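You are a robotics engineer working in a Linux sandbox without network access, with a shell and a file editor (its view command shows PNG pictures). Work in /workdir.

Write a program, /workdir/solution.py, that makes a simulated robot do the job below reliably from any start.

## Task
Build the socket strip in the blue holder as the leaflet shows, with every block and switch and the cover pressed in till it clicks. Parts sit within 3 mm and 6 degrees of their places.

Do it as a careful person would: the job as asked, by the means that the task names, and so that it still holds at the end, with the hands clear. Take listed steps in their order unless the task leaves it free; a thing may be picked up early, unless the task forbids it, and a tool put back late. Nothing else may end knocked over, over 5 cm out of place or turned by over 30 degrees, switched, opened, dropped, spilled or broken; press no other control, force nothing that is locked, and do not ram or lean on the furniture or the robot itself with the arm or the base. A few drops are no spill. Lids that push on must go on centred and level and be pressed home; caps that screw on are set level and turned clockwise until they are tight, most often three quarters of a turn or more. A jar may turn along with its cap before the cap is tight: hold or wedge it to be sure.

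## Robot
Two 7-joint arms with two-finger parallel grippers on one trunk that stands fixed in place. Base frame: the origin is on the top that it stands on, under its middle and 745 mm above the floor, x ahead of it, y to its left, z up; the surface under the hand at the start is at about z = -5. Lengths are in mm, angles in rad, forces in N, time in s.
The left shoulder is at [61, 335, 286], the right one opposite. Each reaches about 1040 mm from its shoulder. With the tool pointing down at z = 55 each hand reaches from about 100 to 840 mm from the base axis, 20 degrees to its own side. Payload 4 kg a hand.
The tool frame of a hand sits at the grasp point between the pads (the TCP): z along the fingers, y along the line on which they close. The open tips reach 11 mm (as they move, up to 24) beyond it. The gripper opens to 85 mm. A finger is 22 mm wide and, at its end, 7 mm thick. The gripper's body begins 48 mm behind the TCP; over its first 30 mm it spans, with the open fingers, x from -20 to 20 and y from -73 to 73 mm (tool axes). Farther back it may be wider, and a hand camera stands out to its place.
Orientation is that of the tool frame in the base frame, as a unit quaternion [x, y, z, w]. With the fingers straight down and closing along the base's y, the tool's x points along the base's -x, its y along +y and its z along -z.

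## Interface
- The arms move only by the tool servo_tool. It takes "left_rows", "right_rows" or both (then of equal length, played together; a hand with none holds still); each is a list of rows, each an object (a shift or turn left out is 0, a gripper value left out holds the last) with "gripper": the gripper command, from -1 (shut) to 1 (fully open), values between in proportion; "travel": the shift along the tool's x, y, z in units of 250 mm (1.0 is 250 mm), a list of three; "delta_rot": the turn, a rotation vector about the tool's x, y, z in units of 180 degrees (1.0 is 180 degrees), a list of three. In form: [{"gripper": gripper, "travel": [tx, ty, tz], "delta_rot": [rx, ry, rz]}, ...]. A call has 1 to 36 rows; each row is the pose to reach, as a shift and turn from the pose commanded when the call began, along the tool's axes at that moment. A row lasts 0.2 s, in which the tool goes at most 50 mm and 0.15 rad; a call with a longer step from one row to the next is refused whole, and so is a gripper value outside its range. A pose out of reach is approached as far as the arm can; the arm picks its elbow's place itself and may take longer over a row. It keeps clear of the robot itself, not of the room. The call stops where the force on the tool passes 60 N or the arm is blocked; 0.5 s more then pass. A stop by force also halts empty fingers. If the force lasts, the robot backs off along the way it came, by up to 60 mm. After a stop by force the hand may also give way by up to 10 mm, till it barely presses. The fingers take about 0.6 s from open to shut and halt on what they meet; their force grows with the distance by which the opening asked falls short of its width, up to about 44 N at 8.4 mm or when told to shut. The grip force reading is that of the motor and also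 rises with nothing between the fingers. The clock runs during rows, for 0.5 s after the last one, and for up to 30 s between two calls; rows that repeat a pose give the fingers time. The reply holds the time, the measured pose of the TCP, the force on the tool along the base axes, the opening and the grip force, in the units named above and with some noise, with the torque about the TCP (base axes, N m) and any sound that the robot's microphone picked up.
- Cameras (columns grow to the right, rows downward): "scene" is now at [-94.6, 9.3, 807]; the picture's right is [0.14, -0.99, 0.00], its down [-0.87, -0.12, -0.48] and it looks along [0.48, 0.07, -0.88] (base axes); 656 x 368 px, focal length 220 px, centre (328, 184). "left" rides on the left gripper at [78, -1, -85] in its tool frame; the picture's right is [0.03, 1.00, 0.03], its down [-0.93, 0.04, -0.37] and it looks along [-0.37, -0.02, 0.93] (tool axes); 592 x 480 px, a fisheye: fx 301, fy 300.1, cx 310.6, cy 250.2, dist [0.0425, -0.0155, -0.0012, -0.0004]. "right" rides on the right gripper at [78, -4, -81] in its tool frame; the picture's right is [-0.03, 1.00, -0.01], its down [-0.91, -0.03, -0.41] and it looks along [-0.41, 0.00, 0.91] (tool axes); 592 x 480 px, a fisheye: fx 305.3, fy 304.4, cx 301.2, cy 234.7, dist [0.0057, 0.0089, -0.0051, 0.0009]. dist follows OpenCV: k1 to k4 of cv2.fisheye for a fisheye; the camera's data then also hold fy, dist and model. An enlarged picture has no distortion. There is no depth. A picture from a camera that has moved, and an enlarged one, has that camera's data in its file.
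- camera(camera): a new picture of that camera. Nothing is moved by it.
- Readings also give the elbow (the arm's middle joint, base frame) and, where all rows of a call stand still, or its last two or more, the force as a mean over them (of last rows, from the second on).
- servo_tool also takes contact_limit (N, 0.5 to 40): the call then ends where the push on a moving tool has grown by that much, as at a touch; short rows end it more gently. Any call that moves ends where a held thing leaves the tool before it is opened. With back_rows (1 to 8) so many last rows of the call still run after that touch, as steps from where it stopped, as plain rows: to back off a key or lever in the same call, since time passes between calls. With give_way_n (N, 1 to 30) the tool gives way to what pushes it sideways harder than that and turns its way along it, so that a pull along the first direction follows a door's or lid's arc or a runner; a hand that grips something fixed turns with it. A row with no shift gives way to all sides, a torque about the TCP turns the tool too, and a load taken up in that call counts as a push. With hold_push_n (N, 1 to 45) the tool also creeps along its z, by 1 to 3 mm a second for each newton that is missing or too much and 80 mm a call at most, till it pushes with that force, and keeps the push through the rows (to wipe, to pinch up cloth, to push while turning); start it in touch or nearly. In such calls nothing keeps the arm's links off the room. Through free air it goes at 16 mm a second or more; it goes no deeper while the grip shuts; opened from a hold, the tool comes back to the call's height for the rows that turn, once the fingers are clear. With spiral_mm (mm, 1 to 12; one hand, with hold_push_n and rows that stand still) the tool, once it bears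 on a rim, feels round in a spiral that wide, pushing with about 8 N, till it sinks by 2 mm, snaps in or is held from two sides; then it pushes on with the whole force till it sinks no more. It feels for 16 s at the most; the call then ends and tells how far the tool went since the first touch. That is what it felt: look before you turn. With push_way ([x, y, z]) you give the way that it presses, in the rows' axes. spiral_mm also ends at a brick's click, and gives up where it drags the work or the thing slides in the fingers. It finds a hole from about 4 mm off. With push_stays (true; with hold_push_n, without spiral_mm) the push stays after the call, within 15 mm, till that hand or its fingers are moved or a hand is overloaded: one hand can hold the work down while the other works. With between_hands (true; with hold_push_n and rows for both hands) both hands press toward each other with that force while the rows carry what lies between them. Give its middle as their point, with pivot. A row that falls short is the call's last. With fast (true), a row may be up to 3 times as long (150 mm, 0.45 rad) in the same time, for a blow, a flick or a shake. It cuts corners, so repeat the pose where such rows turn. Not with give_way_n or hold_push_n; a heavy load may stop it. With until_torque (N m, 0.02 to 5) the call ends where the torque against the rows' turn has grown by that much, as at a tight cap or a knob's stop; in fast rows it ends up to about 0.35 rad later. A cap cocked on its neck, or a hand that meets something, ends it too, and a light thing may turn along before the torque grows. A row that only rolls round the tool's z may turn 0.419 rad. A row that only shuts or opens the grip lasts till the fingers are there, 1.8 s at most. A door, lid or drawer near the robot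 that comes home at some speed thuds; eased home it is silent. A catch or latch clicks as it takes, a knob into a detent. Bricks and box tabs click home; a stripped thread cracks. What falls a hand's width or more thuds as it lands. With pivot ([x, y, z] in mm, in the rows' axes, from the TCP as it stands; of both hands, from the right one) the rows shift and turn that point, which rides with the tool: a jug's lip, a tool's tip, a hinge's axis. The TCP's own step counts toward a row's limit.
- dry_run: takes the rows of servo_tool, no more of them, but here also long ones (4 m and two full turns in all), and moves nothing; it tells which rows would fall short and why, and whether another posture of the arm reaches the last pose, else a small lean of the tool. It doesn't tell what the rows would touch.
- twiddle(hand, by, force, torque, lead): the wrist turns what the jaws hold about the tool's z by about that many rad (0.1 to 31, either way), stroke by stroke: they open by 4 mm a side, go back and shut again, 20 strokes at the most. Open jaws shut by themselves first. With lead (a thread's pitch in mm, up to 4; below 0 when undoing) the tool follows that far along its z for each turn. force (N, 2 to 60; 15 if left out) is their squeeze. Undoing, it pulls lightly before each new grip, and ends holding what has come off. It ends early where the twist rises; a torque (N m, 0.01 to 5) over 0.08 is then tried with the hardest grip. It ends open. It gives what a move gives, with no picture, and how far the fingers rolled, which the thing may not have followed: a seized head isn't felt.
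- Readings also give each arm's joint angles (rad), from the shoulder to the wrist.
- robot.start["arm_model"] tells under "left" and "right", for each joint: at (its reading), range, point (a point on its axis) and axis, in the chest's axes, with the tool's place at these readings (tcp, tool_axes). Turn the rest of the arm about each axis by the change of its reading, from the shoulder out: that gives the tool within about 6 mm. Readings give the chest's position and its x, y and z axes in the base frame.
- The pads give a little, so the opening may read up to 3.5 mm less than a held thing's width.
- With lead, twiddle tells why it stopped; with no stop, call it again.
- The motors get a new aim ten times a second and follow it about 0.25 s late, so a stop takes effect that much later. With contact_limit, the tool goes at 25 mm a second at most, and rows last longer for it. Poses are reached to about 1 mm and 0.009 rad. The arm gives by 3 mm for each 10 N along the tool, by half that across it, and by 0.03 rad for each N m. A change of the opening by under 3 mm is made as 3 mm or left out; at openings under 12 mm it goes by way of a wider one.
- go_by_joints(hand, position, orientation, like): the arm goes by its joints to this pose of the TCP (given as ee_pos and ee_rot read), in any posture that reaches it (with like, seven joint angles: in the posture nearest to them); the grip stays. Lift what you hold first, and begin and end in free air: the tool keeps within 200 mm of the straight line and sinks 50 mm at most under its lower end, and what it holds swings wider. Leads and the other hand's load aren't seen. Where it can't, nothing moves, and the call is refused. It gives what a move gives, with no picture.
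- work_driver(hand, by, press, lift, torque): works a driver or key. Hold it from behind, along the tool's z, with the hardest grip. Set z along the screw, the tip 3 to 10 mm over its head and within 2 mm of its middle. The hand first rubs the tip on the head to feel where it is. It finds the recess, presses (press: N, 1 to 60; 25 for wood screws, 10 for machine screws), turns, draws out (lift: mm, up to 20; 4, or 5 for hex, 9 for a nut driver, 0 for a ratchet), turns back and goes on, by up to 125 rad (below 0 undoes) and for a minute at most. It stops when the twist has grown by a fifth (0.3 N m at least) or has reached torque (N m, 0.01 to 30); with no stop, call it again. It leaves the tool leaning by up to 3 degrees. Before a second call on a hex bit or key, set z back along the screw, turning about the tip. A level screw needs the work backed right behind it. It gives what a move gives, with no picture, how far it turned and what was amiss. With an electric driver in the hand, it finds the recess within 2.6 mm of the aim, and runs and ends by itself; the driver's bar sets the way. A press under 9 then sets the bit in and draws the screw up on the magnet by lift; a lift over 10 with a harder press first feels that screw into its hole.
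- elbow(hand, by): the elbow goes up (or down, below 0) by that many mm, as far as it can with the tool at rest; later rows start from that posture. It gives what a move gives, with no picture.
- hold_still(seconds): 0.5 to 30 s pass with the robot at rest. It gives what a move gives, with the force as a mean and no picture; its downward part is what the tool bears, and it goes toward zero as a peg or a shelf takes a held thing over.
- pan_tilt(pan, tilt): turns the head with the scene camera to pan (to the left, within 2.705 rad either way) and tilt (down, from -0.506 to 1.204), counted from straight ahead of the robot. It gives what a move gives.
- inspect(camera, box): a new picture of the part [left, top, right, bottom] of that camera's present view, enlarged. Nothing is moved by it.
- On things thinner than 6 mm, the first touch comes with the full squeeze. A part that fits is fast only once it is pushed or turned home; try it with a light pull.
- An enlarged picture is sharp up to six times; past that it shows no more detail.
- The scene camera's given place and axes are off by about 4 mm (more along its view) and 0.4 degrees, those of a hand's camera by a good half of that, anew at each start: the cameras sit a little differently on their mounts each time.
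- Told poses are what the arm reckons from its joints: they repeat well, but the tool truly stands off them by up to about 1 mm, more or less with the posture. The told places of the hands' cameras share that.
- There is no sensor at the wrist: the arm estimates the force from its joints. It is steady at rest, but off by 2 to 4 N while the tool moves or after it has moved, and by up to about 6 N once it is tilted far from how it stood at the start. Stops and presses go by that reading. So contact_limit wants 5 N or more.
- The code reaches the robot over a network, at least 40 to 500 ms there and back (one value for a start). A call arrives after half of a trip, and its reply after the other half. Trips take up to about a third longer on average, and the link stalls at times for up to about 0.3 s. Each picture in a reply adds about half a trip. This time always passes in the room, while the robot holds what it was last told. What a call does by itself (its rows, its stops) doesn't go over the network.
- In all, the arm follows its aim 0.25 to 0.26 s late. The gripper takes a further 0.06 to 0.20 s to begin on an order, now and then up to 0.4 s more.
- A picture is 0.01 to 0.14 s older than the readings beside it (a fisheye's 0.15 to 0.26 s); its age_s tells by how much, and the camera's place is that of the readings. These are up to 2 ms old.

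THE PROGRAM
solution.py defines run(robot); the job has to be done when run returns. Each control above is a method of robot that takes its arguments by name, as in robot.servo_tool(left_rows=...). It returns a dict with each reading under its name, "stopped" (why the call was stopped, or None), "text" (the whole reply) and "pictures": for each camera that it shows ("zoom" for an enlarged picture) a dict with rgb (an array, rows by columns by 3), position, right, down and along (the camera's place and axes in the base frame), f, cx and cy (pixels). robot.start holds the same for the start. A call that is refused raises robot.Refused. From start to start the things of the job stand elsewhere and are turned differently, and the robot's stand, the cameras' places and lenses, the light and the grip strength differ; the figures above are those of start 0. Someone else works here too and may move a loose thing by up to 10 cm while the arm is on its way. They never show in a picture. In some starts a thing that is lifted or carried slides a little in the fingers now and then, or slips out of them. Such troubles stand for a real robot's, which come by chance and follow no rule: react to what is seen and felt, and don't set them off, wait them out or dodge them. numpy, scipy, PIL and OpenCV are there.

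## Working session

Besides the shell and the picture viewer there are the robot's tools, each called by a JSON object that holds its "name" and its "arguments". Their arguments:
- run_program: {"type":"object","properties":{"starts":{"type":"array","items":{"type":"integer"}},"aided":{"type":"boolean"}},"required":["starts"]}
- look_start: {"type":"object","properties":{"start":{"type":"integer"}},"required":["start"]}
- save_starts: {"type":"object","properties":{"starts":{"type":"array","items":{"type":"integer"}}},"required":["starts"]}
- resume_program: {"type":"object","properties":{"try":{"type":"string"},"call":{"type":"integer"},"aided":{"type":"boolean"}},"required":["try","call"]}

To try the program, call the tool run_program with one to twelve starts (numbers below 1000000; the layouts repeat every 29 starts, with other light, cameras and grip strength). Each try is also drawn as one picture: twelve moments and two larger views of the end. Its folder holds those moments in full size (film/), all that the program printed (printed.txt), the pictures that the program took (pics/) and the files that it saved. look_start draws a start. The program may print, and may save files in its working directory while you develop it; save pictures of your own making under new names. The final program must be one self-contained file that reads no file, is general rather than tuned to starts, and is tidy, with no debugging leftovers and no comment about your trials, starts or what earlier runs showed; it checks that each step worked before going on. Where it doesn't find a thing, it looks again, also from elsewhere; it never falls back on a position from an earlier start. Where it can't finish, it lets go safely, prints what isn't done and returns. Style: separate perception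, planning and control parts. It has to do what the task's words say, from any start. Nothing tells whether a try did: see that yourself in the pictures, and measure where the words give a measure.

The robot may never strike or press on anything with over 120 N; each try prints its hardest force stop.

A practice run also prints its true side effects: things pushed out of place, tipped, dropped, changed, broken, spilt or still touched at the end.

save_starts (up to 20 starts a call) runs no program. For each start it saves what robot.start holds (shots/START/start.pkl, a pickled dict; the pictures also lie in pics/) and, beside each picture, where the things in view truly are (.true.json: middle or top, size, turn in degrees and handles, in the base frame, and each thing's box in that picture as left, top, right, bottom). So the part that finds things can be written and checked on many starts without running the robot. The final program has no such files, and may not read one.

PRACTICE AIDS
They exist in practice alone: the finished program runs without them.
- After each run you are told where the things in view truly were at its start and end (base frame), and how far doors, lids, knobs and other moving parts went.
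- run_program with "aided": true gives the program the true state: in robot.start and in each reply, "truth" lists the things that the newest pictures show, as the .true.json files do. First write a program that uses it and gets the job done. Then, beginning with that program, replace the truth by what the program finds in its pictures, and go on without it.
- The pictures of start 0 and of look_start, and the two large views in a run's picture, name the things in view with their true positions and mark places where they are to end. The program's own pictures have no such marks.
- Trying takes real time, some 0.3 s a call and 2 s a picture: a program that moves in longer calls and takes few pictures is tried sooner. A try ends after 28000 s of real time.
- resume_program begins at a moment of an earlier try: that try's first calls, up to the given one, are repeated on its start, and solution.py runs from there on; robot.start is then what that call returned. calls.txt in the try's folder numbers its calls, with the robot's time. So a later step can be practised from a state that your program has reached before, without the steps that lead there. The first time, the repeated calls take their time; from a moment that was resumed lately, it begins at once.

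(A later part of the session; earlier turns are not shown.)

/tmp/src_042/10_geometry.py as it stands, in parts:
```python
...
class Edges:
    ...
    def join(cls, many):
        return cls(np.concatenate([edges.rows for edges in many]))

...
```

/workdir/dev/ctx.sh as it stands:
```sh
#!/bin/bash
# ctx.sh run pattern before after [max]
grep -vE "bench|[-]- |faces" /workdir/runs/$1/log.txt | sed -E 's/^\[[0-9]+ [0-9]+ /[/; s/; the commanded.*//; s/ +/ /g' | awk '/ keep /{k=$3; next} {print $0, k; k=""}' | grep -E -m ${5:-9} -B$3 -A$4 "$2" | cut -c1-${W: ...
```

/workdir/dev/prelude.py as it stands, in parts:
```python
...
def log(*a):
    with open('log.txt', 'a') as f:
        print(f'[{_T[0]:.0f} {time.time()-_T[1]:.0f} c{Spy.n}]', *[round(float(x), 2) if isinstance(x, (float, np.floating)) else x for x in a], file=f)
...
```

{"name": "run_program", "arguments": {"starts": [100,101,102,103,104,105,106,107,108,109,110,111]}}

```text
start 100: the program ran to its end; ended at 1030 s after 358 calls; force stops 0; side effects: none; picture: runs/049_start100/film.png
truly, at the start (base frame, mm): brass contact rail middle [316.0, 246.0, 6.0], turned -96.0 degrees; brass contact rail middle [351.0, 242.0, 6.0], turned -96.0 degrees; mains connector middle [236.0, -38.0, 3.0], turned 150.0 degrees; fuse carrier middle [236.0, -96.0, -2.0], turned 19.0 degrees; overload breaker middle [378.0, 448.0, 1.0], turned -100.0 degrees; pilot lamp middle [482.0, 228.0, -2.0], turned 89.0 degrees; red rocker switch middle [376.0, -55.0, -1.0], turned 15.0 degrees; outlet block middle [327.0, 69.0, 9.0], turned -101.0 degrees; yellow rocker switch middle [453.0, 15.0, -1.0], turned 84.0 degrees; outlet block middle [88.0, 38.0, 9.0], turned 176.0 degrees; green rocker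 switch middle [463.0, -73.0, -1.0], turned -44.0 degrees; outlet block middle [123.0, 109.0, 9.0], turned 36.0 degrees; blue rocker switch middle [40.0, -117.0, -1.0], turned -114.0 degrees; outlet block middle [447.0, -217.0, 9.0], turned 144.0 degrees; charger block middle [155.0, -18.0, 2.0], turned 169.0 degrees; socket strip cover middle [412.0, 236.0, 8.0], turned -96.0 degrees
truly, at the end (base frame, mm): brass contact rail middle [316.0, 246.0, 6.0], turned -96.0 degrees; brass contact rail middle [350.0, 241.0, 6.0], turned -96.0 degrees; mains connector middle [236.0, -38.0, 3.0], turned 150.0 degrees; fuse carrier middle [236.0, -96.0, -2.0], turned 19.0 degrees; overload breaker middle [378.0, 448.0, 1.0], turned -100.0 degrees; pilot lamp middle [482.0, 228.0, -2.0], turned 89.0 degrees; red rocker switch middle [376.0, -55.0, -1.0], turned 15.0 degrees; outlet block middle [327.0, 69.0, 9.0], turned -101.0 degrees; yellow rocker switch middle [453.0, 15.0, -1.0], turned 84.0 degrees; outlet block middle [88.0, 38.0, 9.0], turned 176.0 degrees; green rocker switch middle [463.0, -73.0, -1.0], turned -44.0 degrees; outlet block middle [123.0, 109.0, 9.0], turned 36.0 degrees; blue rocker switch middle [40.0, -117.0, -1.0], turned -114.0 degrees; outlet block middle [447.0, -217.0, 9.0], turned 144.0 degrees; charger block middle [155.0, -18.0, 2.0], turned 169.0 degrees; socket strip cover middle [412.0, 236.0, 8.0], turned -96.0 degrees
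Stopped: no way to bring the rail to its seat.
Not done: rail, rail, mains, fuse, breaker, lamp, outlet, outlet, outlet, outlet, charger, red switch, yellow switch, green switch, blue switch, cover.

start 101: the program ran to its end; ended at 1898 s after 1146 calls; force stops 0; side effects: none; picture: runs/049_start101/film.png
truly, at the start (base frame, mm): brass contact rail middle [301.0, 225.0, 8.0], turned -91.0 degrees; brass contact rail middle [333.0, 224.0, 8.0], turned -91.0 degrees; mains connector middle [598.0, -175.0, 5.0], turned 179.0 degrees; overload breaker middle [379.0, -205.0, 3.0], turned -23.0 degrees; pilot lamp middle [168.0, -108.0, 0.0], turned -54.0 degrees; red rocker switch middle [168.0, -256.0, 1.0], turned -96.0 degrees; outlet block middle [361.0, 446.0, 11.0], turned -43.0 degrees; yellow rocker switch middle [258.0, -73.0, 1.0], turned 40.0 degrees; outlet block middle [94.0, -112.0, 11.0], turned 99.0 degrees; green rocker switch middle [192.0, 3.0, 1.0], turned 150.0 degrees; outlet block middle [291.0, -155.0, 11.0], turned 149.0 degrees; blue rocker switch middle [515.0, -203.0, 1.0], turned 53.0 degrees; outlet block middle [95.0, 50.0, 11.0], turned -30.0 degrees; charger block middle [367.0, -270.0, 4.0], turned 69.0 degrees; socket strip cover middle [406.0, 191.0, 10.0], turned -99.0 degrees; leaflet middle [563.0, 77.0, 127.0], turned -93.0 degrees
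truly, at the end (base frame, mm): brass contact rail middle [209.0, 228.0, 12.0], turned -91.0 degrees; brass contact rail middle [251.0, 226.0, 12.0], turned -91.0 degrees; mains connector middle [234.0, 386.0, 19.0], turned -91.0 degrees; overload breaker middle [233.0, 346.0, 20.0], turned -91.0 degrees; pilot lamp middle [232.0, 327.0, 18.0], turned 89.0 degrees; red rocker switch middle [232.0, 310.0, 20.0], turned -91.0 degrees; outlet block middle [231.0, 280.0, 18.0], turned -91.0 degrees; yellow rocker switch middle [230.0, 250.0, 20.0], turned 89.0 degrees; outlet block middle [227.0, 100.0, 18.0], turned 89.0 degrees; green rocker switch middle [229.0, 190.0, 20.0], turned -91.0 degrees; outlet block middle [229.0, 220.0, 19.0], turned -91.0 degrees; blue rocker switch middle [228.0, 130.0, 20.0], turned -91.0 degrees; outlet block middle [228.0, 160.0, 19.0], turned -91.0 degrees; charger block middle [226.0, 67.0, 18.0], turned 89.0 degrees; socket strip cover middle [230.0, 227.0, 18.0], turned -91.0 degrees; green banded branch middle [251.0, -502.0, 32.0], turned 137.0 degrees
The socket strip is built.

start 102: the program ran to its end; ended at 1858 s after 1132 calls; force stops 0; side effects: none; picture: runs/049_start102/film.png
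truly, at the start (base frame, mm): brass contact rail middle [303.0, 219.0, 13.0], turned -89.0 degrees; brass contact rail middle [335.0, 219.0, 13.0], turned -89.0 degrees; mains connector middle [320.0, 428.0, 10.0], turned -6.0 degrees; fuse carrier middle [224.0, -225.0, 5.0], turned 121.0 degrees; overload breaker middle [483.0, -296.0, 8.0], turned 54.0 degrees; pilot lamp middle [315.0, -113.0, 5.0], turned -146.0 degrees; red rocker switch middle [77.0, -89.0, 7.0], turned 118.0 degrees; outlet block middle [112.0, 103.0, 15.0], turned -43.0 degrees; yellow rocker switch middle [115.0, -7.0, 7.0], turned 163.0 degrees; outlet block middle [414.0, 0.0, 15.0], turned 123.0 degrees; green rocker switch middle [352.0, 40.0, 7.0], turned 90.0 degrees; outlet block middle [394.0, -229.0, 15.0], turned 15.0 degrees; blue rocker switch middle [143.0, -329.0, 7.0], turned -66.0 degrees; outlet block middle [263.0, -147.0, 15.0], turned -4.0 degrees; charger block middle [285.0, -246.0, 9.0], turned -102.0 degrees; socket strip cover middle [405.0, 232.0, 15.0], turned 98.0 degrees
truly, at the end (base frame, mm): brass contact rail middle [211.0, 216.0, 16.0], turned -88.0 degrees; brass contact rail middle [253.0, 218.0, 16.0], turned -89.0 degrees; mains connector middle [228.0, 372.0, 23.0], turned 92.0 degrees; fuse carrier middle [228.0, 351.0, 23.0], turned 91.0 degrees; overload breaker middle [228.0, 333.0, 25.0], turned -89.0 degrees; pilot lamp middle [229.0, 314.0, 23.0], turned -89.0 degrees; red rocker switch middle [230.0, 297.0, 24.0], turned 92.0 degrees; outlet block middle [230.0, 268.0, 23.0], turned -89.0 degrees; yellow rocker switch middle [231.0, 239.0, 24.0], turned 92.0 degrees; outlet block middle [234.0, 151.0, 23.0], turned 92.0 degrees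; green rocker switch middle [233.0, 180.0, 24.0], turned 92.0 degrees; outlet block middle [235.0, 92.0, 23.0], turned 91.0 degrees; blue rocker switch middle [234.0, 121.0, 24.0], turned 91.0 degrees; outlet block middle [232.0, 209.0, 23.0], turned -88.0 degrees; charger block middle [236.0, 60.0, 23.0], turned 92.0 degrees; socket strip cover middle [232.0, 216.0, 23.0], turned -88.0 degrees
The socket strip is built.

start 103: the program ran to its end; ended at 1811 s after 1181 calls; force stops 0; side effects: none; picture: runs/049_start103/film.png
truly, at the start (base frame, mm): brass contact rail middle [300.0, 255.0, 6.0], turned -96.0 degrees; brass contact rail middle [334.0, 252.0, 6.0], turned -96.0 degrees; mains connector middle [390.0, -124.0, 3.0], turned 52.0 degrees; fuse carrier middle [233.0, -10.0, -2.0], turned -134.0 degrees; overload breaker middle [29.0, -176.0, 1.0], turned 106.0 degrees; pilot lamp middle [122.0, -128.0, -2.0], turned -53.0 degrees; red rocker switch middle [210.0, -91.0, -1.0], turned 9.0 degrees; outlet block middle [337.0, 468.0, 9.0], turned -130.0 degrees; yellow rocker switch middle [425.0, 28.0, -1.0], turned 2.0 degrees; outlet block middle [387.0, -345.0, 9.0], turned 132.0 degrees; green rocker switch middle [137.0, 1.0, -1.0], turned -174.0 degrees; outlet block middle [338.0, 17.0, 9.0], turned -46.0 degrees; blue rocker switch middle [50.0, -86.0, -1.0], turned -133.0 degrees; outlet block middle [344.0, -188.0, 9.0], turned 58.0 degrees; charger block middle [177.0, -238.0, 2.0], turned -91.0 degrees; socket strip cover middle [442.0, 243.0, 8.0], turned -102.0 degrees
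truly, at the end (base frame, mm): brass contact rail middle [253.0, 259.0, 10.0], turned -96.0 degrees; brass contact rail middle [208.0, 264.0, 10.0], turned -96.0 degrees; mains connector middle [247.0, 427.0, 17.0], turned 84.0 degrees; fuse carrier middle [245.0, 406.0, 17.0], turned 84.0 degrees; red rocker switch middle [239.0, 348.0, 18.0], turned -96.0 degrees; outlet block middle [236.0, 317.0, 17.0], turned -95.0 degrees; yellow rocker switch middle [233.0, 285.0, 19.0], turned -96.0 degrees; outlet block middle [223.0, 192.0, 17.0], turned -96.0 degrees; green rocker switch middle [226.0, 223.0, 19.0], turned -96.0 degrees; outlet block middle [229.0, 254.0, 17.0], turned -96.0 degrees; blue rocker switch middle [220.0, 160.0, 18.0], turned 84.0 degrees; outlet block middle [217.0, 129.0, 17.0], turned 84.0 degrees; charger block middle [213.0, 95.0, 17.0], turned 84.0 degrees; socket strip cover middle [230.0, 262.0, 16.0], turned -96.0 degrees; blue banded branch middle [285.0, -487.0, 35.0], turned 59.0 degrees; green banded branch middle [187.0, -469.0, 35.0], turned 132.0 degrees
The socket strip is built.

start 104: the program ran to its end; ended at 2456 s after 1282 calls; force stops 0; side effects: none; picture: runs/049_start104/film.png
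truly, at the start (base frame, mm): brass contact rail middle [353.0, 234.0, 12.0], turned -133.0 degrees; brass contact rail middle [379.0, 211.0, 12.0], turned -133.0 degrees; mains connector middle [89.0, 134.0, 9.0], turned -57.0 degrees; fuse carrier middle [104.0, -121.0, 4.0], turned 92.0 degrees; overload breaker middle [150.0, 87.0, 7.0], turned 168.0 degrees; pilot lamp middle [3.0, 106.0, 4.0], turned -9.0 degrees; red rocker switch middle [384.0, 35.0, 6.0], turned 135.0 degrees; outlet block middle [255.0, -16.0, 15.0], turned 47.0 degrees; yellow rocker switch middle [248.0, 90.0, 6.0], turned 15.0 degrees; outlet block middle [132.0, -65.0, 15.0], turned 144.0 degrees; green rocker switch middle [133.0, 2.0, 6.0], turned -120.0 degrees; outlet block middle [83.0, 64.0, 15.0], turned -83.0 degrees; blue rocker switch middle [184.0, -309.0, 6.0], turned 84.0 degrees; outlet block middle [201.0, -59.0, 15.0], turned -177.0 degrees; charger block middle [589.0, 242.0, 15.0], turned 116.0 degrees; socket strip cover middle [405.0, 156.0, 15.0], turned -131.0 degrees
truly, at the end (base frame, mm): brass contact rail middle [320.0, 267.0, 16.0], turned -133.0 degrees; brass contact rail middle [286.0, 298.0, 16.0], turned -133.0 degrees; mains connector middle [418.0, 405.0, 24.0], turned -133.0 degrees; overload breaker middle [389.0, 374.0, 26.0], turned 47.0 degrees; red rocker switch middle [363.0, 346.0, 25.0], turned 47.0 degrees; outlet block middle [210.0, 182.0, 23.0], turned 47.0 degrees; yellow rocker switch middle [319.0, 299.0, 25.0], turned 47.0 degrees; outlet block middle [297.0, 276.0, 23.0], turned -133.0 degrees; green rocker switch middle [275.0, 252.0, 25.0], turned 47.0 degrees; outlet block middle [254.0, 229.0, 23.0], turned -133.0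 degrees; blue rocker switch middle [232.0, 206.0, 25.0], turned -133.0 degrees; outlet block middle [341.0, 323.0, 23.0], turned -133.0 degrees; charger block middle [187.0, 157.0, 23.0], turned 47.0 degrees; socket strip cover middle [303.0, 282.0, 23.0], turned -133.0 degrees; leaflet middle [-155.0, -720.0, 130.0], turned -133.0 degrees; blue banded branch middle [-107.0, -343.0, 37.0], turned 22.0 degrees
The socket strip is built.

start 105: the program ran to its end; ended at 2983 s after 1401 calls; force stops 0; side effects: none; picture: runs/049_start105/film.png
truly, at the start (base frame, mm): brass contact rail middle [363.0, 250.0, 6.0], turned -96.0 degrees; brass contact rail middle [398.0, 247.0, 6.0], turned -96.0 degrees; mains connector middle [337.0, 24.0, 3.0], turned -75.0 degrees; fuse carrier middle [196.0, -74.0, -2.0], turned 27.0 degrees; overload breaker middle [158.0, -193.0, 1.0], turned -90.0 degrees; pilot lamp middle [138.0, -113.0, -2.0], turned -119.0 degrees; red rocker switch middle [449.0, 14.0, 0.0], turned 132.0 degrees; outlet block middle [549.0, 471.0, 9.0], turned -175.0 degrees; yellow rocker switch middle [111.0, 119.0, 0.0], turned 94.0 degrees; outlet block middle [384.0, -25.0, 9.0], turned 157.0 degrees; green rocker switch middle [279.0, -43.0, 0.0], turned -114.0 degrees; outlet block middle [440.0, -82.0, 9.0], turned 91.0 degrees; blue rocker switch middle [93.0, 48.0, 0.0], turned 83.0 degrees; outlet block middle [325.0, -188.0, 9.0], turned -33.0 degrees; charger block middle [167.0, 124.0, 2.0], turned -177.0 degrees; socket strip cover middle [467.0, 252.0, 9.0], turned -91.0 degrees
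truly, at the end (base frame, mm): brass contact rail middle [316.0, 256.0, 10.0], turned -96.0 degrees; brass contact rail middle [271.0, 259.0, 10.0], turned -96.0 degrees; mains connector middle [311.0, 426.0, 18.0], turned 84.0 degrees; red rocker switch middle [303.0, 345.0, 19.0], turned -96.0 degrees; outlet block middle [287.0, 186.0, 18.0], turned 84.0 degrees; yellow rocker switch middle [296.0, 281.0, 19.0], turned -96.0 degrees; outlet block middle [293.0, 250.0, 18.0], turned -96.0 degrees; green rocker switch middle [290.0, 218.0, 19.0], turned 84.0 degrees; outlet block middle [280.0, 122.0, 18.0], turned 85.0 degrees; blue rocker switch middle [284.0, 154.0, 19.0], turned 84.0 degrees; outlet block middle [299.0, 313.0, 18.0], turned 85.0 degrees; charger block middle [277.0, 88.0, 18.0], turned 84.0 degrees; socket strip cover middle [294.0, 257.0, 17.0], turned -96.0 degrees; green banded branch middle [252.0, -474.0, 35.0], turned 132.0 degrees; blue banded branch middle [350.0, -492.0, 35.0], turned 59.0 degrees; red glazed pot middle [237.0, -677.0, 14.0], turned -127.0 degrees
The socket strip is built.

start 106: the program ran to its end; ended at 1690 s after 999 calls; force stops 0; side effects: none; picture: runs/049_start106/film.png
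truly, at the start (base frame, mm): brass contact rail middle [346.0, 222.0, 9.0], turned -93.0 degrees; brass contact rail middle [381.0, 220.0, 9.0], turned -93.0 degrees; mains connector middle [421.0, -35.0, 6.0], turned 18.0 degrees; fuse carrier middle [355.0, -56.0, 1.0], turned 76.0 degrees; overload breaker middle [334.0, -147.0, 4.0], turned 28.0 degrees; pilot lamp middle [112.0, -98.0, 1.0], turned 97.0 degrees; red rocker switch middle [440.0, -89.0, 3.0], turned -149.0 degrees; outlet block middle [421.0, 471.0, 12.0], turned -41.0 degrees; yellow rocker switch middle [432.0, -160.0, 3.0], turned -160.0 degrees; outlet block middle [99.0, 74.0, 12.0], turned 25.0 degrees; green rocker switch middle [132.0, -269.0, 3.0], turned -131.0 degrees; outlet block middle [554.0, -283.0, 12.0], turned -74.0 degrees; blue rocker switch middle [242.0, -83.0, 3.0], turned -77.0 degrees; outlet block middle [486.0, -298.0, 12.0], turned 97.0 degrees; charger block middle [381.0, -122.0, 5.0], turned -76.0 degrees; socket strip cover middle [448.0, 223.0, 12.0], turned -100.0 degrees
truly, at the end (base frame, mm): brass contact rail middle [299.0, 224.0, 14.0], turned -93.0 degrees; brass contact rail middle [254.0, 227.0, 14.0], turned -93.0 degrees; mains connector middle [286.0, 394.0, 21.0], turned 87.0 degrees; fuse carrier middle [284.0, 372.0, 21.0], turned -93.0 degrees; overload breaker middle [283.0, 352.0, 22.0], turned -93.0 degrees; pilot lamp middle [282.0, 332.0, 21.0], turned -4.0 degrees; red rocker switch middle [281.0, 313.0, 22.0], turned -93.0 degrees; outlet block middle [269.0, 90.0, 21.0], turned -93.0 degrees; yellow rocker switch middle [278.0, 250.0, 22.0], turned 87.0 degrees; outlet block middle [280.0, 282.0, 21.0], turned 87.0 degrees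; green rocker switch middle [274.0, 186.0, 22.0], turned -93.0 degrees; outlet block middle [273.0, 154.0, 21.0], turned -93.0 degrees; blue rocker switch middle [271.0, 122.0, 22.0], turned 87.0 degrees; outlet block middle [276.0, 218.0, 21.0], turned -93.0 degrees; charger block middle [267.0, 56.0, 21.0], turned 87.0 degrees; socket strip cover middle [277.0, 226.0, 20.0], turned -93.0 degrees
The socket strip is built.

start 107: the program ran to its end; ended at 1982 s after 1078 calls; force stops 0; side effects: none; picture: runs/049_start107/film.png
truly, at the start (base frame, mm): brass contact rail middle [307.0, 195.0, 5.0], turned -88.0 degrees; brass contact rail middle [338.0, 196.0, 5.0], turned -88.0 degrees; mains connector middle [554.0, -292.0, 2.0], turned -120.0 degrees; fuse carrier middle [107.0, -185.0, -3.0], turned -59.0 degrees; overload breaker middle [128.0, 82.0, 0.0], turned 25.0 degrees; pilot lamp middle [413.0, -5.0, -3.0], turned -38.0 degrees; red rocker switch middle [347.0, -289.0, -1.0], turned -64.0 degrees; outlet block middle [295.0, 376.0, 7.0], turned 51.0 degrees; yellow rocker switch middle [312.0, -73.0, -1.0], turned -166.0 degrees; outlet block middle [164.0, -62.0, 7.0], turned 180.0 degrees; green rocker switch middle [296.0, -9.0, -1.0], turned 107.0 degrees; outlet block middle [256.0, -177.0, 7.0], turned 74.0 degrees; blue rocker switch middle [402.0, -224.0, -1.0], turned -20.0 degrees; outlet block middle [344.0, -136.0, 7.0], turned 150.0 degrees; charger block middle [149.0, -256.0, 1.0], turned 149.0 degrees; socket strip cover middle [398.0, 207.0, 7.0], turned -94.0 degrees
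truly, at the end (base frame, mm): brass contact rail middle [216.0, 193.0, 8.0], turned -88.0 degrees; brass contact rail middle [257.0, 194.0, 8.0], turned -88.0 degrees; mains connector middle [231.0, 346.0, 15.0], turned 92.0 degrees; fuse carrier middle [232.0, 326.0, 15.0], turned -88.0 degrees; overload breaker middle [232.0, 307.0, 16.0], turned 92.0 degrees; pilot lamp middle [233.0, 289.0, 15.0], turned -178.0 degrees; red rocker switch middle [234.0, 273.0, 16.0], turned -88.0 degrees; outlet block middle [240.0, 71.0, 15.0], turned -88.0 degrees; yellow rocker switch middle [235.0, 215.0, 16.0], turned 92.0 degrees; outlet block middle [238.0, 129.0, 15.0], turned -88.0 degrees; green rocker switch middle [237.0, 158.0, 16.0], turned 92.0 degrees; outlet block middle [234.0, 244.0, 15.0], turned 92.0 degrees; blue rocker switch middle [239.0, 100.0, 16.0], turned 92.0 degrees; outlet block middle [236.0, 186.0, 15.0], turned 92.0 degrees; charger block middle [241.0, 40.0, 15.0], turned -88.0 degrees; socket strip cover middle [236.0, 193.0, 14.0], turned -88.0 degrees
The socket strip is built.

start 108: the program ran to its end; ended at 2026 s after 1172 calls; force stops 1, the hardest at 60 N; side effects: none; picture: runs/049_start108/film.png
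truly, at the start (base frame, mm): brass contact rail middle [373.0, 233.0, 7.0], turned -95.0 degrees; brass contact rail middle [405.0, 230.0, 7.0], turned -95.0 degrees; mains connector middle [87.0, 9.0, 4.0], turned -51.0 degrees; fuse carrier middle [289.0, 4.0, -1.0], turned -136.0 degrees; overload breaker middle [208.0, -97.0, 2.0], turned -179.0 degrees; pilot lamp middle [470.0, -270.0, -1.0], turned -30.0 degrees; red rocker switch middle [152.0, 123.0, 1.0], turned 95.0 degrees; outlet block middle [452.0, 412.0, 10.0], turned -23.0 degrees; yellow rocker switch middle [479.0, -147.0, 1.0], turned -84.0 degrees; outlet block middle [397.0, -174.0, 10.0], turned -124.0 degrees; green rocker switch middle [195.0, -162.0, 1.0], turned -132.0 degrees; outlet block middle [108.0, -215.0, 10.0], turned 65.0 degrees; blue rocker switch middle [302.0, -86.0, 1.0], turned 106.0 degrees; outlet block middle [218.0, 141.0, 10.0], turned -29.0 degrees; charger block middle [372.0, -79.0, 3.0], turned 90.0 degrees; socket strip cover middle [458.0, 151.0, 9.0], turned -93.0 degrees
truly, at the end (base frame, mm): brass contact rail middle [281.0, 241.0, 11.0], turned -95.0 degrees; brass contact rail middle [324.0, 237.0, 11.0], turned -95.0 degrees; mains connector middle [317.0, 397.0, 18.0], turned -95.0 degrees; fuse carrier middle [315.0, 376.0, 18.0], turned -95.0 degrees; overload breaker middle [314.0, 358.0, 19.0], turned -95.0 degrees; pilot lamp middle [312.0, 339.0, 18.0], turned -5.0 degrees; red rocker switch middle [310.0, 322.0, 20.0], turned 85.0 degrees; outlet block middle [292.0, 114.0, 18.0], turned -95.0 degrees; yellow rocker switch middle [305.0, 262.0, 19.0], turned -95.0 degrees; outlet block middle [297.0, 173.0, 18.0], turned -95.0 degrees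; green rocker switch middle [300.0, 203.0, 19.0], turned 85.0 degrees; outlet block middle [308.0, 292.0, 18.0], turned 85.0 degrees; blue rocker switch middle [294.0, 143.0, 19.0], turned -96.0 degrees; outlet block middle [302.0, 232.0, 18.0], turned -95.0 degrees; charger block middle [289.0, 82.0, 18.0], turned 84.0 degrees; socket strip cover middle [303.0, 240.0, 17.0], turned -95.0 degrees
The socket strip is built.

start 109: the program ran to its end; ended at 1808 s after 1095 calls; force stops 0; side effects: none; picture: runs/049_start109/film.png
truly, at the start (base frame, mm): brass contact rail middle [295.0, 280.0, 7.0], turned -91.0 degrees; brass contact rail middle [330.0, 279.0, 7.0], turned -91.0 degrees; mains connector middle [405.0, 4.0, 4.0], turned -147.0 degrees; fuse carrier middle [122.0, 114.0, -1.0], turned 160.0 degrees; overload breaker middle [370.0, 57.0, 2.0], turned 139.0 degrees; pilot lamp middle [230.0, -180.0, -1.0], turned 91.0 degrees; red rocker switch middle [175.0, -86.0, 0.0], turned -129.0 degrees; outlet block middle [373.0, 508.0, 10.0], turned -57.0 degrees; yellow rocker switch middle [313.0, -23.0, 0.0], turned -125.0 degrees; outlet block middle [117.0, -17.0, 10.0], turned 144.0 degrees; green rocker switch middle [298.0, -80.0, 0.0], turned 114.0 degrees; outlet block middle [252.0, -21.0, 10.0], turned 168.0 degrees; blue rocker switch middle [452.0, -173.0, 0.0], turned -162.0 degrees; outlet block middle [310.0, 83.0, 10.0], turned 76.0 degrees; charger block middle [403.0, -90.0, 3.0], turned 85.0 degrees; socket strip cover middle [413.0, 278.0, 9.0], turned -98.0 degrees
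truly, at the end (base frame, mm): brass contact rail middle [203.0, 283.0, 11.0], turned -91.0 degrees; brass contact rail middle [248.0, 281.0, 11.0], turned -91.0 degrees; mains connector middle [229.0, 449.0, 19.0], turned 89.0 degrees; fuse carrier middle [229.0, 427.0, 18.0], turned 89.0 degrees; overload breaker middle [228.0, 407.0, 20.0], turned 89.0 degrees; red rocker switch middle [228.0, 369.0, 20.0], turned 88.0 degrees; outlet block middle [223.0, 148.0, 18.0], turned -91.0 degrees; yellow rocker switch middle [226.0, 306.0, 19.0], turned 89.0 degrees; outlet block middle [224.0, 211.0, 18.0], turned 90.0 degrees; green rocker switch middle [225.0, 243.0, 20.0], turned 90.0 degrees; outlet block middle [226.0, 274.0, 18.0], turned -91.0 degrees; blue rocker switch middle [224.0, 180.0, 20.0], turned 89.0 degrees; outlet block middle [227.0, 337.0, 18.0], turned 89.0 degrees; charger block middle [222.0, 114.0, 18.0], turned -91.0 degrees; socket strip cover middle [226.0, 282.0, 18.0], turned -91.0 degrees; red glazed pot middle [204.0, -615.0, 15.0], turned -140.0 degrees
The socket strip is built.

start 110: the program ran to its end; ended at 1852 s after 1122 calls; force stops 0; side effects: none; picture: runs/049_start110/film.png
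truly, at the start (base frame, mm): brass contact rail middle [338.0, 142.0, 14.0], turned -90.0 degrees; brass contact rail middle [373.0, 142.0, 14.0], turned -90.0 degrees; mains connector middle [144.0, 360.0, 11.0], turned -174.0 degrees; fuse carrier middle [298.0, -251.0, 6.0], turned -177.0 degrees; overload breaker middle [336.0, -170.0, 9.0], turned -125.0 degrees; pilot lamp middle [183.0, -8.0, 6.0], turned -86.0 degrees; red rocker switch middle [518.0, 153.0, 8.0], turned 108.0 degrees; outlet block middle [479.0, -229.0, 17.0], turned -132.0 degrees; yellow rocker switch middle [511.0, -42.0, 8.0], turned 50.0 degrees; outlet block middle [398.0, -131.0, 17.0], turned -30.0 degrees; green rocker switch middle [323.0, -86.0, 8.0], turned -130.0 degrees; outlet block middle [178.0, -143.0, 17.0], turned -116.0 degrees; blue rocker switch middle [457.0, -303.0, 8.0], turned 70.0 degrees; outlet block middle [386.0, -280.0, 17.0], turned 67.0 degrees; charger block middle [237.0, -335.0, 10.0], turned -66.0 degrees; socket strip cover middle [430.0, 109.0, 17.0], turned -90.0 degrees
truly, at the end (base frame, mm): brass contact rail middle [291.0, 143.0, 18.0], turned -90.0 degrees; brass contact rail middle [245.0, 143.0, 18.0], turned -90.0 degrees; mains connector middle [269.0, 312.0, 25.0], turned 90.0 degrees; fuse carrier middle [268.0, 289.0, 27.0], turned -90.0 degrees; overload breaker middle [269.0, 269.0, 27.0], turned 90.0 degrees; pilot lamp middle [268.0, 249.0, 26.0], turned -90.0 degrees; red rocker switch middle [268.0, 231.0, 27.0], turned -90.0 degrees; outlet block middle [268.0, 71.0, 27.0], turned -90.0 degrees; yellow rocker switch middle [268.0, 167.0, 28.0], turned -90.0 degrees; outlet block middle [268.0, 135.0, 26.0], turned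 -90.0 degrees; green rocker switch middle [268.0, 103.0, 27.0], turned 91.0 degrees; outlet block middle [268.0, 199.0, 25.0], turned -90.0 degrees; blue rocker switch middle [268.0, 39.0, 27.0], turned -90.0 degrees; outlet block middle [268.0, 7.0, 25.0], turned 90.0 degrees; charger block middle [268.0, -27.0, 25.0], turned 90.0 degrees; socket strip cover middle [268.0, 143.0, 25.0], turned -90.0 degrees
The socket strip is built.

start 111: the program ran to its end; ended at 2331 s after 1239 calls; force stops 0; side effects: none; picture: runs/049_start111/film.png
truly, at the start (base frame, mm): brass contact rail middle [303.0, 228.0, 9.0], turned -83.0 degrees; brass contact rail middle [338.0, 232.0, 9.0], turned -83.0 degrees; mains connector middle [387.0, -50.0, 6.0], turned 24.0 degrees; fuse carrier middle [230.0, -44.0, 0.0], turned -65.0 degrees; overload breaker middle [405.0, -258.0, 4.0], turned -139.0 degrees; pilot lamp middle [595.0, -198.0, 0.0], turned -47.0 degrees; red rocker switch middle [416.0, 22.0, 2.0], turned -56.0 degrees; outlet block middle [475.0, 411.0, 12.0], turned -49.0 degrees; yellow rocker switch middle [173.0, -38.0, 2.0], turned 19.0 degrees; outlet block middle [162.0, -100.0, 12.0], turned -36.0 degrees; green rocker switch middle [387.0, -124.0, 2.0], turned 107.0 degrees; outlet block middle [169.0, 27.0, 12.0], turned 72.0 degrees; blue rocker switch middle [175.0, -213.0, 2.0], turned -38.0 degrees; outlet block middle [259.0, -136.0, 12.0], turned 96.0 degrees; charger block middle [279.0, -32.0, 5.0], turned -12.0 degrees; socket strip cover middle [388.0, 266.0, 11.0], turned -82.0 degrees
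truly, at the end (base frame, mm): brass contact rail middle [212.0, 217.0, 13.0], turned -83.0 degrees; brass contact rail middle [258.0, 222.0, 13.0], turned -83.0 degrees; mains connector middle [215.0, 388.0, 20.0], turned 97.0 degrees; fuse carrier middle [218.0, 366.0, 20.0], turned 97.0 degrees; overload breaker middle [220.0, 346.0, 22.0], turned 97.0 degrees; pilot lamp middle [222.0, 326.0, 20.0], turned 96.0 degrees; red rocker switch middle [224.0, 307.0, 22.0], turned 96.0 degrees; outlet block middle [250.0, 85.0, 20.0], turned -83.0 degrees; yellow rocker switch middle [232.0, 244.0, 21.0], turned 97.0 degrees; outlet block middle [235.0, 212.0, 20.0], turned -84.0 degrees; green rocker switch middle [239.0, 180.0, 22.0], turned -83.0 degrees; outlet block middle [228.0, 275.0, 20.0], turned 96.0 degrees; blue rocker switch middle [246.0, 117.0, 21.0], turned -83.0 degrees; outlet block middle [243.0, 148.0, 20.0], turned 97.0 degrees; charger block middle [254.0, 51.0, 20.0], turned -84.0 degrees; socket strip cover middle [235.0, 220.0, 19.0], turned -83.0 degrees
The socket strip is built.
```

```bash
cd /workdir; grep -v "push " runs/049_start100/log.txt | head -42 | cut -c1-230
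```

```text
[6 7 c8] keep k001wall
[6 8 c8] wall 1146.8 [680.25 -71.5   -5.  ] -6.0 335.99
[28 21 c13] cal right [ 1.48  1.39 -4.9  -0.   -0.   -0.  ] 0.99
[62 47 c28] cal left [ 1.2   0.39 -1.03  0.    0.   -0.  ] 0.96
[97 71 c42] keep k002survey
[97 208 c42] bench 100.61 -7.96 [('base', [246.2, 251.9, 10.4]), ('rack', [332.9, 243.3, -1.8]), ('rail', [350.0, 241.6, 5.7]), ('rail', [315.8, 245.0, 5.7]), ('mains', [235.0, -38.9, 3.1]), ('fuse', [235.3, -96.6, -1.9]), ('break
[97 209 c42] press left 20.0 [-10.91   0.     2.18]
[147 235 c53] EVENT servo_tool stopped in row 3 (left hand): the held thing left the tool; the commanded pose is now the measured one None
[148 246 c54] bench 100.66 -8.74 [('base', [246.0, 252.0, 9.7]), ('rack', [332.9, 243.4, -2.6]), ('rail', [350.1, 241.7, 4.9]), ('rail', [315.8, 245.1, 4.9]), ('mains', [234.9, -39.0, 2.3]), ('fuse', [235.2, -96.6, -2.7]), ('break
[160 252 c58] keep k003leaflet
[160 253 c58] leaflet (0, 1, 2, 3) 1.0 0.5
[160 253 c58] -- rail
[160 263 c58] route rail 59.75 2 [('r', 0, 2, 5, 350, 242), ('r', 0, 2, 5, 224, 254)]
[185 280 c70] keep k004confirm
[185 280 c70] confirm rail 4 0.91 [ 0.51 -0.2   0.  ] 0.11 False at [350.57 241.52   4.95]
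[195 287 c77] grip 2.01 2.0
[196 288 c78] EVENT servo_tool stopped in row 4 (right hand): the held thing left the tool; the commanded pose is now the measured one None
[199 291 c81] SETBACK the right arm fell short: stopped in row 4 (right hand): the held thing left the tool; the commanded pose is now the measured one
[199 291 c81] -- rail
[274 341 c109] keep k005survey
[274 346 c109] bench 100.66 -8.74 [('base', [246.0, 252.0, 9.7]), ('rack', [332.9, 243.4, -2.6]), ('rail', None), ('rail', [315.8, 245.1, 4.9]), ('mains', [235.0, -39.2, 2.3]), ('fuse', [235.2, -96.9, -2.7]), ('breaker', [378.0, 4
[302 365 c125] keep k006drop
[302 384 c125] strays 14178 [0.86, 0.86, 0.85, 0.85, 0.85, 0.83, 0.79, 0.79]
[302 384 c125] stray rail 4 [352.95 240.94  -1.11] [0.02 0.38 0.92] False
[302 384 c125] stray rail 4 [351.62 241.02  -0.7 ] [0.02 0.26 0.97] False
[302 384 c125] stray rail 4 [353.16 242.89  -0.98] [0.01 0.38 0.92] True
[302 388 c125] -- rail
[302 395 c125] SETBACK no way to bring the rail to its seat
[302 395 c125] -- rail
[401 453 c154] keep k007survey
[401 458 c154] bench 100.66 -8.74 [('base', [246.0, 252.0, 9.7]), ('rack', [332.9, 243.4, -2.6]), ('rail', [353.2, 242.9, -1.0]), ('rail', [315.8, 245.1, 4.9]), ('mains', [234.7, -39.1, 2.3]), ('fuse', [235.4, -96.9, -2.7]), ('bre
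[401 458 c154] -- rail
[401 467 c154] SETBACK no way to bring the rail to its seat
[401 467 c154] -- rail
[490 521 c183] keep k008survey
[490 527 c183] bench 100.66 -8.74 [('base', [246.0, 252.0, 9.7]), ('rack', [332.9, 243.4, -2.6]), ('rail', [353.2, 242.9, -1.0]), ('rail', [315.8, 245.1, 4.9]), ('mains', [234.9, -39.2, 2.3]), ('fuse', [235.2, -97.0, -2.7]), ('bre
[490 527 c183] -- rail
[490 536 c183] SETBACK no way to bring the rail to its seat
[490 536 c183] -- rail
[582 590 c212] keep k009survey
[582 596 c212] bench 100.66 -8.74 [('base', [246.0, 252.0, 9.7]), ('rack', [332.9, 243.4, -2.6]), ('rail', [353.2, 242.9, -1.0]), ('rail', [315.8, 245.1, 4.9]), ('mains', [235.0, -39.1, 2.3]), ('fuse', [235.5, -96.9, -2.7]), ('bre
[582 596 c212] -- rail
```

```bash
cd /workdir && for r in runs/049_*; do echo -n "$r snaps $(grep -c 'snap\|click' $r/log.txt) thuds $(grep -c thud $r/log.txt) setbacks $(grep -c SETBACK $r/log.txt) caught $(grep -c caught $r/log.txt) presses $(grep -c proud $r/log.txt)"; echo; done; grep -E "snap|proud|groped|SETBACK|insert" runs/049_start110/log.txt | cut -d' ' -f3- | cut -c1-70 | tr '\n' ';' | sed 's/EVENT servo_tool None//g; s/  */ /g'
```

```text
runs/049_start100 snaps 0 thuds 0 setbacks 10 caught 0 presses 0
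runs/049_start101 snaps 13 thuds 0 setbacks 1 caught 0 presses 15
runs/049_start102 snaps 14 thuds 0 setbacks 1 caught 0 presses 14
runs/049_start103 snaps 14 thuds 0 setbacks 1 caught 0 presses 14
runs/049_start104 snaps 14 thuds 0 setbacks 4 caught 0 presses 14
runs/049_start105 snaps 14 thuds 0 setbacks 6 caught 0 presses 14
runs/049_start106 snaps 14 thuds 0 setbacks 0 caught 0 presses 14
runs/049_start107 snaps 14 thuds 0 setbacks 1 caught 0 presses 14
runs/049_start108 snaps 14 thuds 0 setbacks 3 caught 0 presses 14
runs/049_start109 snaps 14 thuds 0 setbacks 1 caught 0 presses 15
runs/049_start110 snaps 14 thuds 0 setbacks 1 caught 0 presses 15
runs/049_start111 snaps 14 thuds 0 setbacks 4 caught 0 presses 14
c95] insert 12.11 2.11 [ 0.19 -0.26 2.05];c111] proud -0.97;c149] insert 12.11 2.11 [ 0.61 -0.22 1.69];c163] proud -0.87;c241] insert 12.11 5.11 [-0.05 -0.13 8.58];c261] snap;c263] proud -0.57;c334] insert 12.11 5.11 [ 0.42 -0.35 7.29];c335] groped [-0.88 -3.05 3.09] False;c348] snap;c350] proud 0.91;c367] SETBACK the fingers missed the breaker;c468] insert 12.11 5.11 [-0.1 0.31 9. ];c483] snap;c485] proud -0.45;c540] insert 12.11 5.11 [-0.1 0.3 7.49];c541] EVENT servo_tool stopped in row 2 (right hand): it sank and bear;c541] groped [-0.4 -1. -0.31] True;c566] insert 12.11 5.11 [-0.12 0.25 9.44];c583] snap;c585] proud -0.23;c605] insert 12.11 5.11 [-0.04 0.14 6.58];c617] snap;c619] proud 0.07;c642] insert 12.11 5.11 [ 0.38 -0.33 8.47];c658] snap;c660] proud 0.87;c680] insert 12.11 5.11 [0.22 0.3 8.12];c697] snap;c699] proud -0.63;c747] insert 12.11 5.11 [-0.24 -0.22 6.64];c762] snap;c764] proud -0.15;c827] insert 12.11 5.11 [-0.11 0.02 8.1 ];c841] snap;c843] proud 0.11;c894] insert 12.11 5.11 [ 0.49 -0.01 6.93];c908] snap;c910] proud 0.01;c954] insert 12.11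 5.11 [-0.03 0.07 8.2 ];c971] snap;c973] proud -0.79;c1051] insert 12.11 5.11 [0.21 0.42 8.37];c1065] snap;c1067] proud -0.03;c1103] insert 12.11 4.11 [0.1 0.18 3.6 ];c1117] snap;c1119] proud 0.02;
```

```bash
cd /workdir && cat > dev/slips.py <<'EOF'
import re,glob,sys,collections
N=collections.Counter(); T=collections.Counter(); runs=0
for f in sorted(sum([glob.glob(f'/workdir/runs/{b}_*/log.txt') for b in sys.argv[1:]],[])):
    t0=None; out=[]; k=0; runs+=1; last=0
    for l in open(f):
        m=re.match(r'\[(\d+) \d+ c(\d+)\] (\S+) ?(.*)',l)
        if not m: continue
        t,c,w,rest=int(m[1]),m[2],m[3],m[4]
        if w=='--':
            if t0: T[part]+=t-t0
            part=rest.split()[-1]; t0=None
        if w=='grip' and float(rest.split()[1])>.9: t0=t; N[part]+=1; k+=1
        if t0 and ((w=='EVENT' and 'left the tool' in rest) or (w=='SETBACK' and 'slipped' in rest)): out.append(f"{part}#{k}+{t-t0}s(c{c}{'' if w=='EVENT' else ' slid'})")
    if out: print(f.split('/')[-2],' '.join(out))
print(runs,{p:(N[p],T[p]//N[p]) for p in N})
EOF
python dev/slips.py 039 042 049; grep -E "snap|proud|groped|SETBACK|insert|-- fuse" runs/049_start101/log.txt | cut -d' ' -f3- | cut -c1-150 | sed -n 5,18p; grep -B3 -A6 "passed its limit" runs/049_start108/log.txt | cut -c1-170
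```

```text
039_start13 switch#20+7s(c703)
039_start14 mains#5+11s(c221)
039_start18 fuse#7+6s(c292)
039_start21 fuse#7+6s(c286) charger#29+2s(c1006) charger#30+6s(c1055)
042_start26 fuse#6+4s(c279) switch#20+4s(c723) charger#30+5s(c1063)
042_start2946 mains#5+35s(c241) mains#6+1s(c465) mains#7+1s(c594) mains#11+3s(c944)
042_start43 rail#1+1s(c70) outlet#14+1s(c558) switch#21+2s(c799) switch#29+1s(c1063)
042_start48 breaker#9+3s(c356) switch#19+13s(c741) switch#23+1s(c875)
049_start100 rail#1+1s(c78)
049_start104 fuse#6+6s(c272) fuse#7+4s(c337) lamp#13+5s(c587)
049_start105 breaker#10+6s(c384)
049_start109 charger#26+3s(c980)
049_start111 rail#2+1s(c119) switch#25+3s(c958) charger#29+5s(c1096)
32 {'rail': (61, 23), 'mains': (86, 19), 'fuse': (75, 22), 'breaker': (72, 19), 'lamp': (65, 22), 'outlet': (109, 19), 'switch': (273, 19), 'charger': (67, 18), 'cover': (27, 26)}
c148] proud -1.29
c222] insert 11.39 4.39 [0.07 0.16 7.62]
c238] EVENT servo_tool None snap
c240] proud 0.5
c240] -- fuse
c244] -- fuse
c264] -- fuse
c285] -- fuse
c310] insert 11.39 4.39 [ 0.45 -0.06  7.11]
c311] EVENT servo_tool stopped in row 2 (right hand): it sank and bears again, or is held from two sides; the commanded pose is now the measured one s
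c311] groped [ 0.35 -0.76 -0.49] True
c362] insert 11.39 4.39 [-0.06  0.36  6.82]
c378] EVENT servo_tool None snap
c380] proud -1.2
[918 953 c491] keep k042confirm
[918 953 c491] faces [(1.11, 0.71, 0), (0.91, 0.71, 90), (0.79, 0.75, 180)]
[918 953 c491] confirm lamp 1 0.77 [-0.27  0.57  0.  ] 0.09 True at [ 481.51 -264.75   -0.05]
[924 956 c495] EVENT servo_tool stopped in row 1 (right hand): the force on the tool passed its limit at 60 N (the readings are from after the stop); the commanded pose i
[924 956 c495] grip 11.49 0.0
[926 957 c496] SETBACK the fingers missed the lamp
[927 958 c497] -- lamp
[997 1003 c525] keep k043survey
[997 1008 c525] bench 95.72 -5.8 [('base', [301.9, 239.9, 11.7]), ('rack', [389.9, 232.4, 0.0]), ('rail', [281.5, 241.9, 11.3]), ('rail', [324.2, 237.6, 11.3]), ('mains',
[997 1008 c525] -- lamp
```

```bash
cd /workdir && grep -E "snap|click|proud" runs/049_start101/log.txt | sed -E 's/^\[[0-9]+ [0-9]+ //; s/EVENT servo_tool.*(snap|click).*/SNAP/' | tr '\n' ' '; echo; W=150 dev/ctx.sh 042_start43 "c70\]" 4 16 1; echo; W=150 dev/ctx.sh 049_start111 "c119\]" 4 16 1; echo; W=190 dev/ctx.sh 049_start108 "c495\] EVENT" 5 9 1
```

```text
c103] proud -1.16 c148] proud -1.29 c238] SNAP c240] proud 0.5 c311] SNAP c378] SNAP c380] proud -1.2 c483] proud -1.36 c520] SNAP c522] proud -0.4 c559] SNAP c561] proud 0.6 c601] SNAP c603] proud 0.29 c638] SNAP c640] proud -0.15 c731] SNAP c733] proud -0.67 c838] SNAP c840] proud -0.1 c930] SNAP c932] proud -0.52 c1026] SNAP c1028] proud -0.36 c1089] SNAP c1091] proud -1.05 c1142] SNAP c1144] proud -0.89 
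[c56] leaflet (0, 1, 2, 3) 0.93 0.48 k003leaflet
[c56] route rail 67.44 2 [('l', 20, 2, 5, 301, 225), ('l', 20, 2, 5, 209, 227)] 
[c64] confirm rail 3 0.93 [ 0.02 1.12 -0. ] 0.1 False at [300.69 226.21 7.03] k004confirm
[c69] grip 1.93 2.0 
[c70] EVENT servo_tool stopped in row 4 (left hand): the held thing left the tool 
[c73] SETBACK the left arm fell short: stopped in row 4 (left hand): the held thing left the tool 
[c118] strays 13440 [0.89, 0.89, 0.89, 0.81, 0.79, 0.77, 0.76, 0.76] k006drop
[c118] stray rail 4 [300.65 225.18 7.68] [-0. 0. 1.] True 
[c118] route rail 59.4 2 [('r', 0, 2, 5, 301, 225), ('r', 0, 2, 5, 209, 227)] 
[c130] confirm rail 4 0.94 [-0.11 0.41 -0.52] 1.19 False at [300.54 225.6 7.16] k007confirm
[c137] grip 1.93 2.0 
[c145] hold [(0.88, [0.0, -0.1, 0.0], -0.0), (0.8, [-0.0, -0.3, -1.6], 0.3)] k008hold
[c153] base 4 0.75 [0.66 0.2 0. ] -91.22 at [230.61 226.83 11.57] k009base
[c159] insert 11.41 1.41 [-0.27 0.32 2.04] 
[c162] press right 0.0 [0. 0. 9.79] 
[c170] push 8 [209.5 228.2 45.1] [-0.8, -1.9, 7.8] False 0.49 
[c171] push 12 [209.3 228.3 45.1] [-1.0, -3.2, 12.8] False 0.44 
[c172] push 16 [209.8 228.3 45. ] [-1.0, -2.7, 16.8] False 0.44 
[c173] push 20 [209.4 228.3 44.9] [-1.3, -2.8, 20.9] False 0.53 
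[c174] push 24 [209.4 228.2 44.9] [-1.7, -2.5, 23.8] False 0.58 
[c175] proud -0.07 from [209.17 227.29 44.97] 

[c106] proud -0.49 
[c106] route rail 51.22 2 [('l', 10, 2, 5, 338, 232), ('l', 10, 2, 5, 257, 223)] 
[c114] confirm rail 3 0.93 [-0.52 0.7 0. ] 0.14 False at [337.92 232.66 7.97] k007confirm
[c118] grip 2.05 1.9 
[c119] EVENT servo_tool stopped in row 4 (left hand): the held thing left the tool 
[c122] SETBACK the left arm fell short: stopped in row 4 (left hand): the held thing left the tool 
[c167] strays 13700 [0.84, 0.84, 0.78, 0.76, 0.7, 0.68, 0.66, 0.62] k009drop
[c167] stray rail 4 [339.17 232.47 8.86] [ 0. -0.09 1. ] True 
[c167] route rail 69.9 2 [('l', 21, 2, 5, 339, 232), ('l', 20, 2, 5, 257, 223)] 
[c175] confirm rail 3 0.93 [-0.52 -1.46 0.79] 1.6 False at [338.65 231.01 9.64] k010confirm
[c182] grip 2.05 1.9 
[c190] hold [(0.9, [-0.0, -0.1, -0.0], 0.0), (0.82, [0.1, -0.1, 0.2], 0.3)] k011hold
[c196] base 3 0.63 [ 0.28 -1.15 0. ] -83.37 at [234.57 218.77 12.8 ] k012base
[c199] insert 12.13 2.13 [-0.14 0.15 2.21] 
[c201] press left 20.0 [-10.29 0. 14.15] 
[c208] push 8 [256.6 223.2 50.7] [-2.5, 0.4, -1.5] False [0.3 0.24] 
[c209] push 12 [257.3 222.9 48.5] [-1.6, 1.6, 11.6] False [-0.43 0.56] 
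[c210] push 16 [257.4 223. 48.4] [-1.4, 0.0, 14.4] False [-0.53 0.53] 
[c211] push 20 [257.5 223.1 48.3] [-1.4, 0.3, 20.1] False [-0.7 0.42] 
[c212] push 24 [257.3 223.2 48.3] [0.3, -1.1, 22.9] False [-0.53 0.36] 
[c214] proud -0.79 

[c450] grip 11.49 0.0 
[c451] SETBACK the fingers missed the lamp 
[c485] confirm lamp 1 0.86 [-0.64 0.71 -0. ] 0.48 True at [ 481.77 -265.32 -0.05] k041confirm
[c485] route lamp 125.3 21 [('r', 40, 11, 5, 482, -265), ('r', 50, 11, 5, 200, -20), ('l', 0, 11, 2, 200, -20), ('l', 0, 11, 2, 312, 339)] 
[c491] confirm lamp 1 0.77 [-0.27 0.57 0. ] 0.09 True at [ 481.51 -264.75 -0.05] k042confirm
[c495] EVENT servo_tool stopped in row 1 (right hand): the force on the tool passed its limit at 60 N (the readings are from after the stop) 
[c495] grip 11.49 0.0 
[c496] SETBACK the fingers missed the lamp 
[c529] confirm lamp 1 0.88 [-1.51 -1.33 -0. ] 179.1 True at [ 528.92 -309.41 -0.05] k044confirm
[c529] route lamp 148.08 15 [('l', 20, 33, 10, 529, -309), ('l', 20, 33, 10, 290, -200), ('l', 40, 11, 0, 290, -200), ('l', 50, 11, 0, 290, -200), ('l', 0, 11, 2, 290, -200), ('l', 0, 11, 2,
[c533] confirm lamp 1 0.89 [0.45 0.59 0. ] 0.18 True at [ 529.37 -308.82 -0.05] k045confirm
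[c540] grip 32.55 32.6 
[c544] hold [(0.96, [-0.1, -0.0, -0.1], -0.6), (0.89, [-0.1, -0.0, -0.1], -0.6)] k046hold
[c552] route lamp 96.71 10 [('l', 40, 11, 0, 290, -200), ('l', 50, 11, 0, 470, -254), ('l', 0, 11, 2, 470, -254), ('l', 0, 11, 2, 312, 339)] 
[c557] confirm lamp 1 0.91 [ 0.88 0.69 -0. ] 0.22 True at [ 290.88 -199.31 -0.05] k047confirm
```

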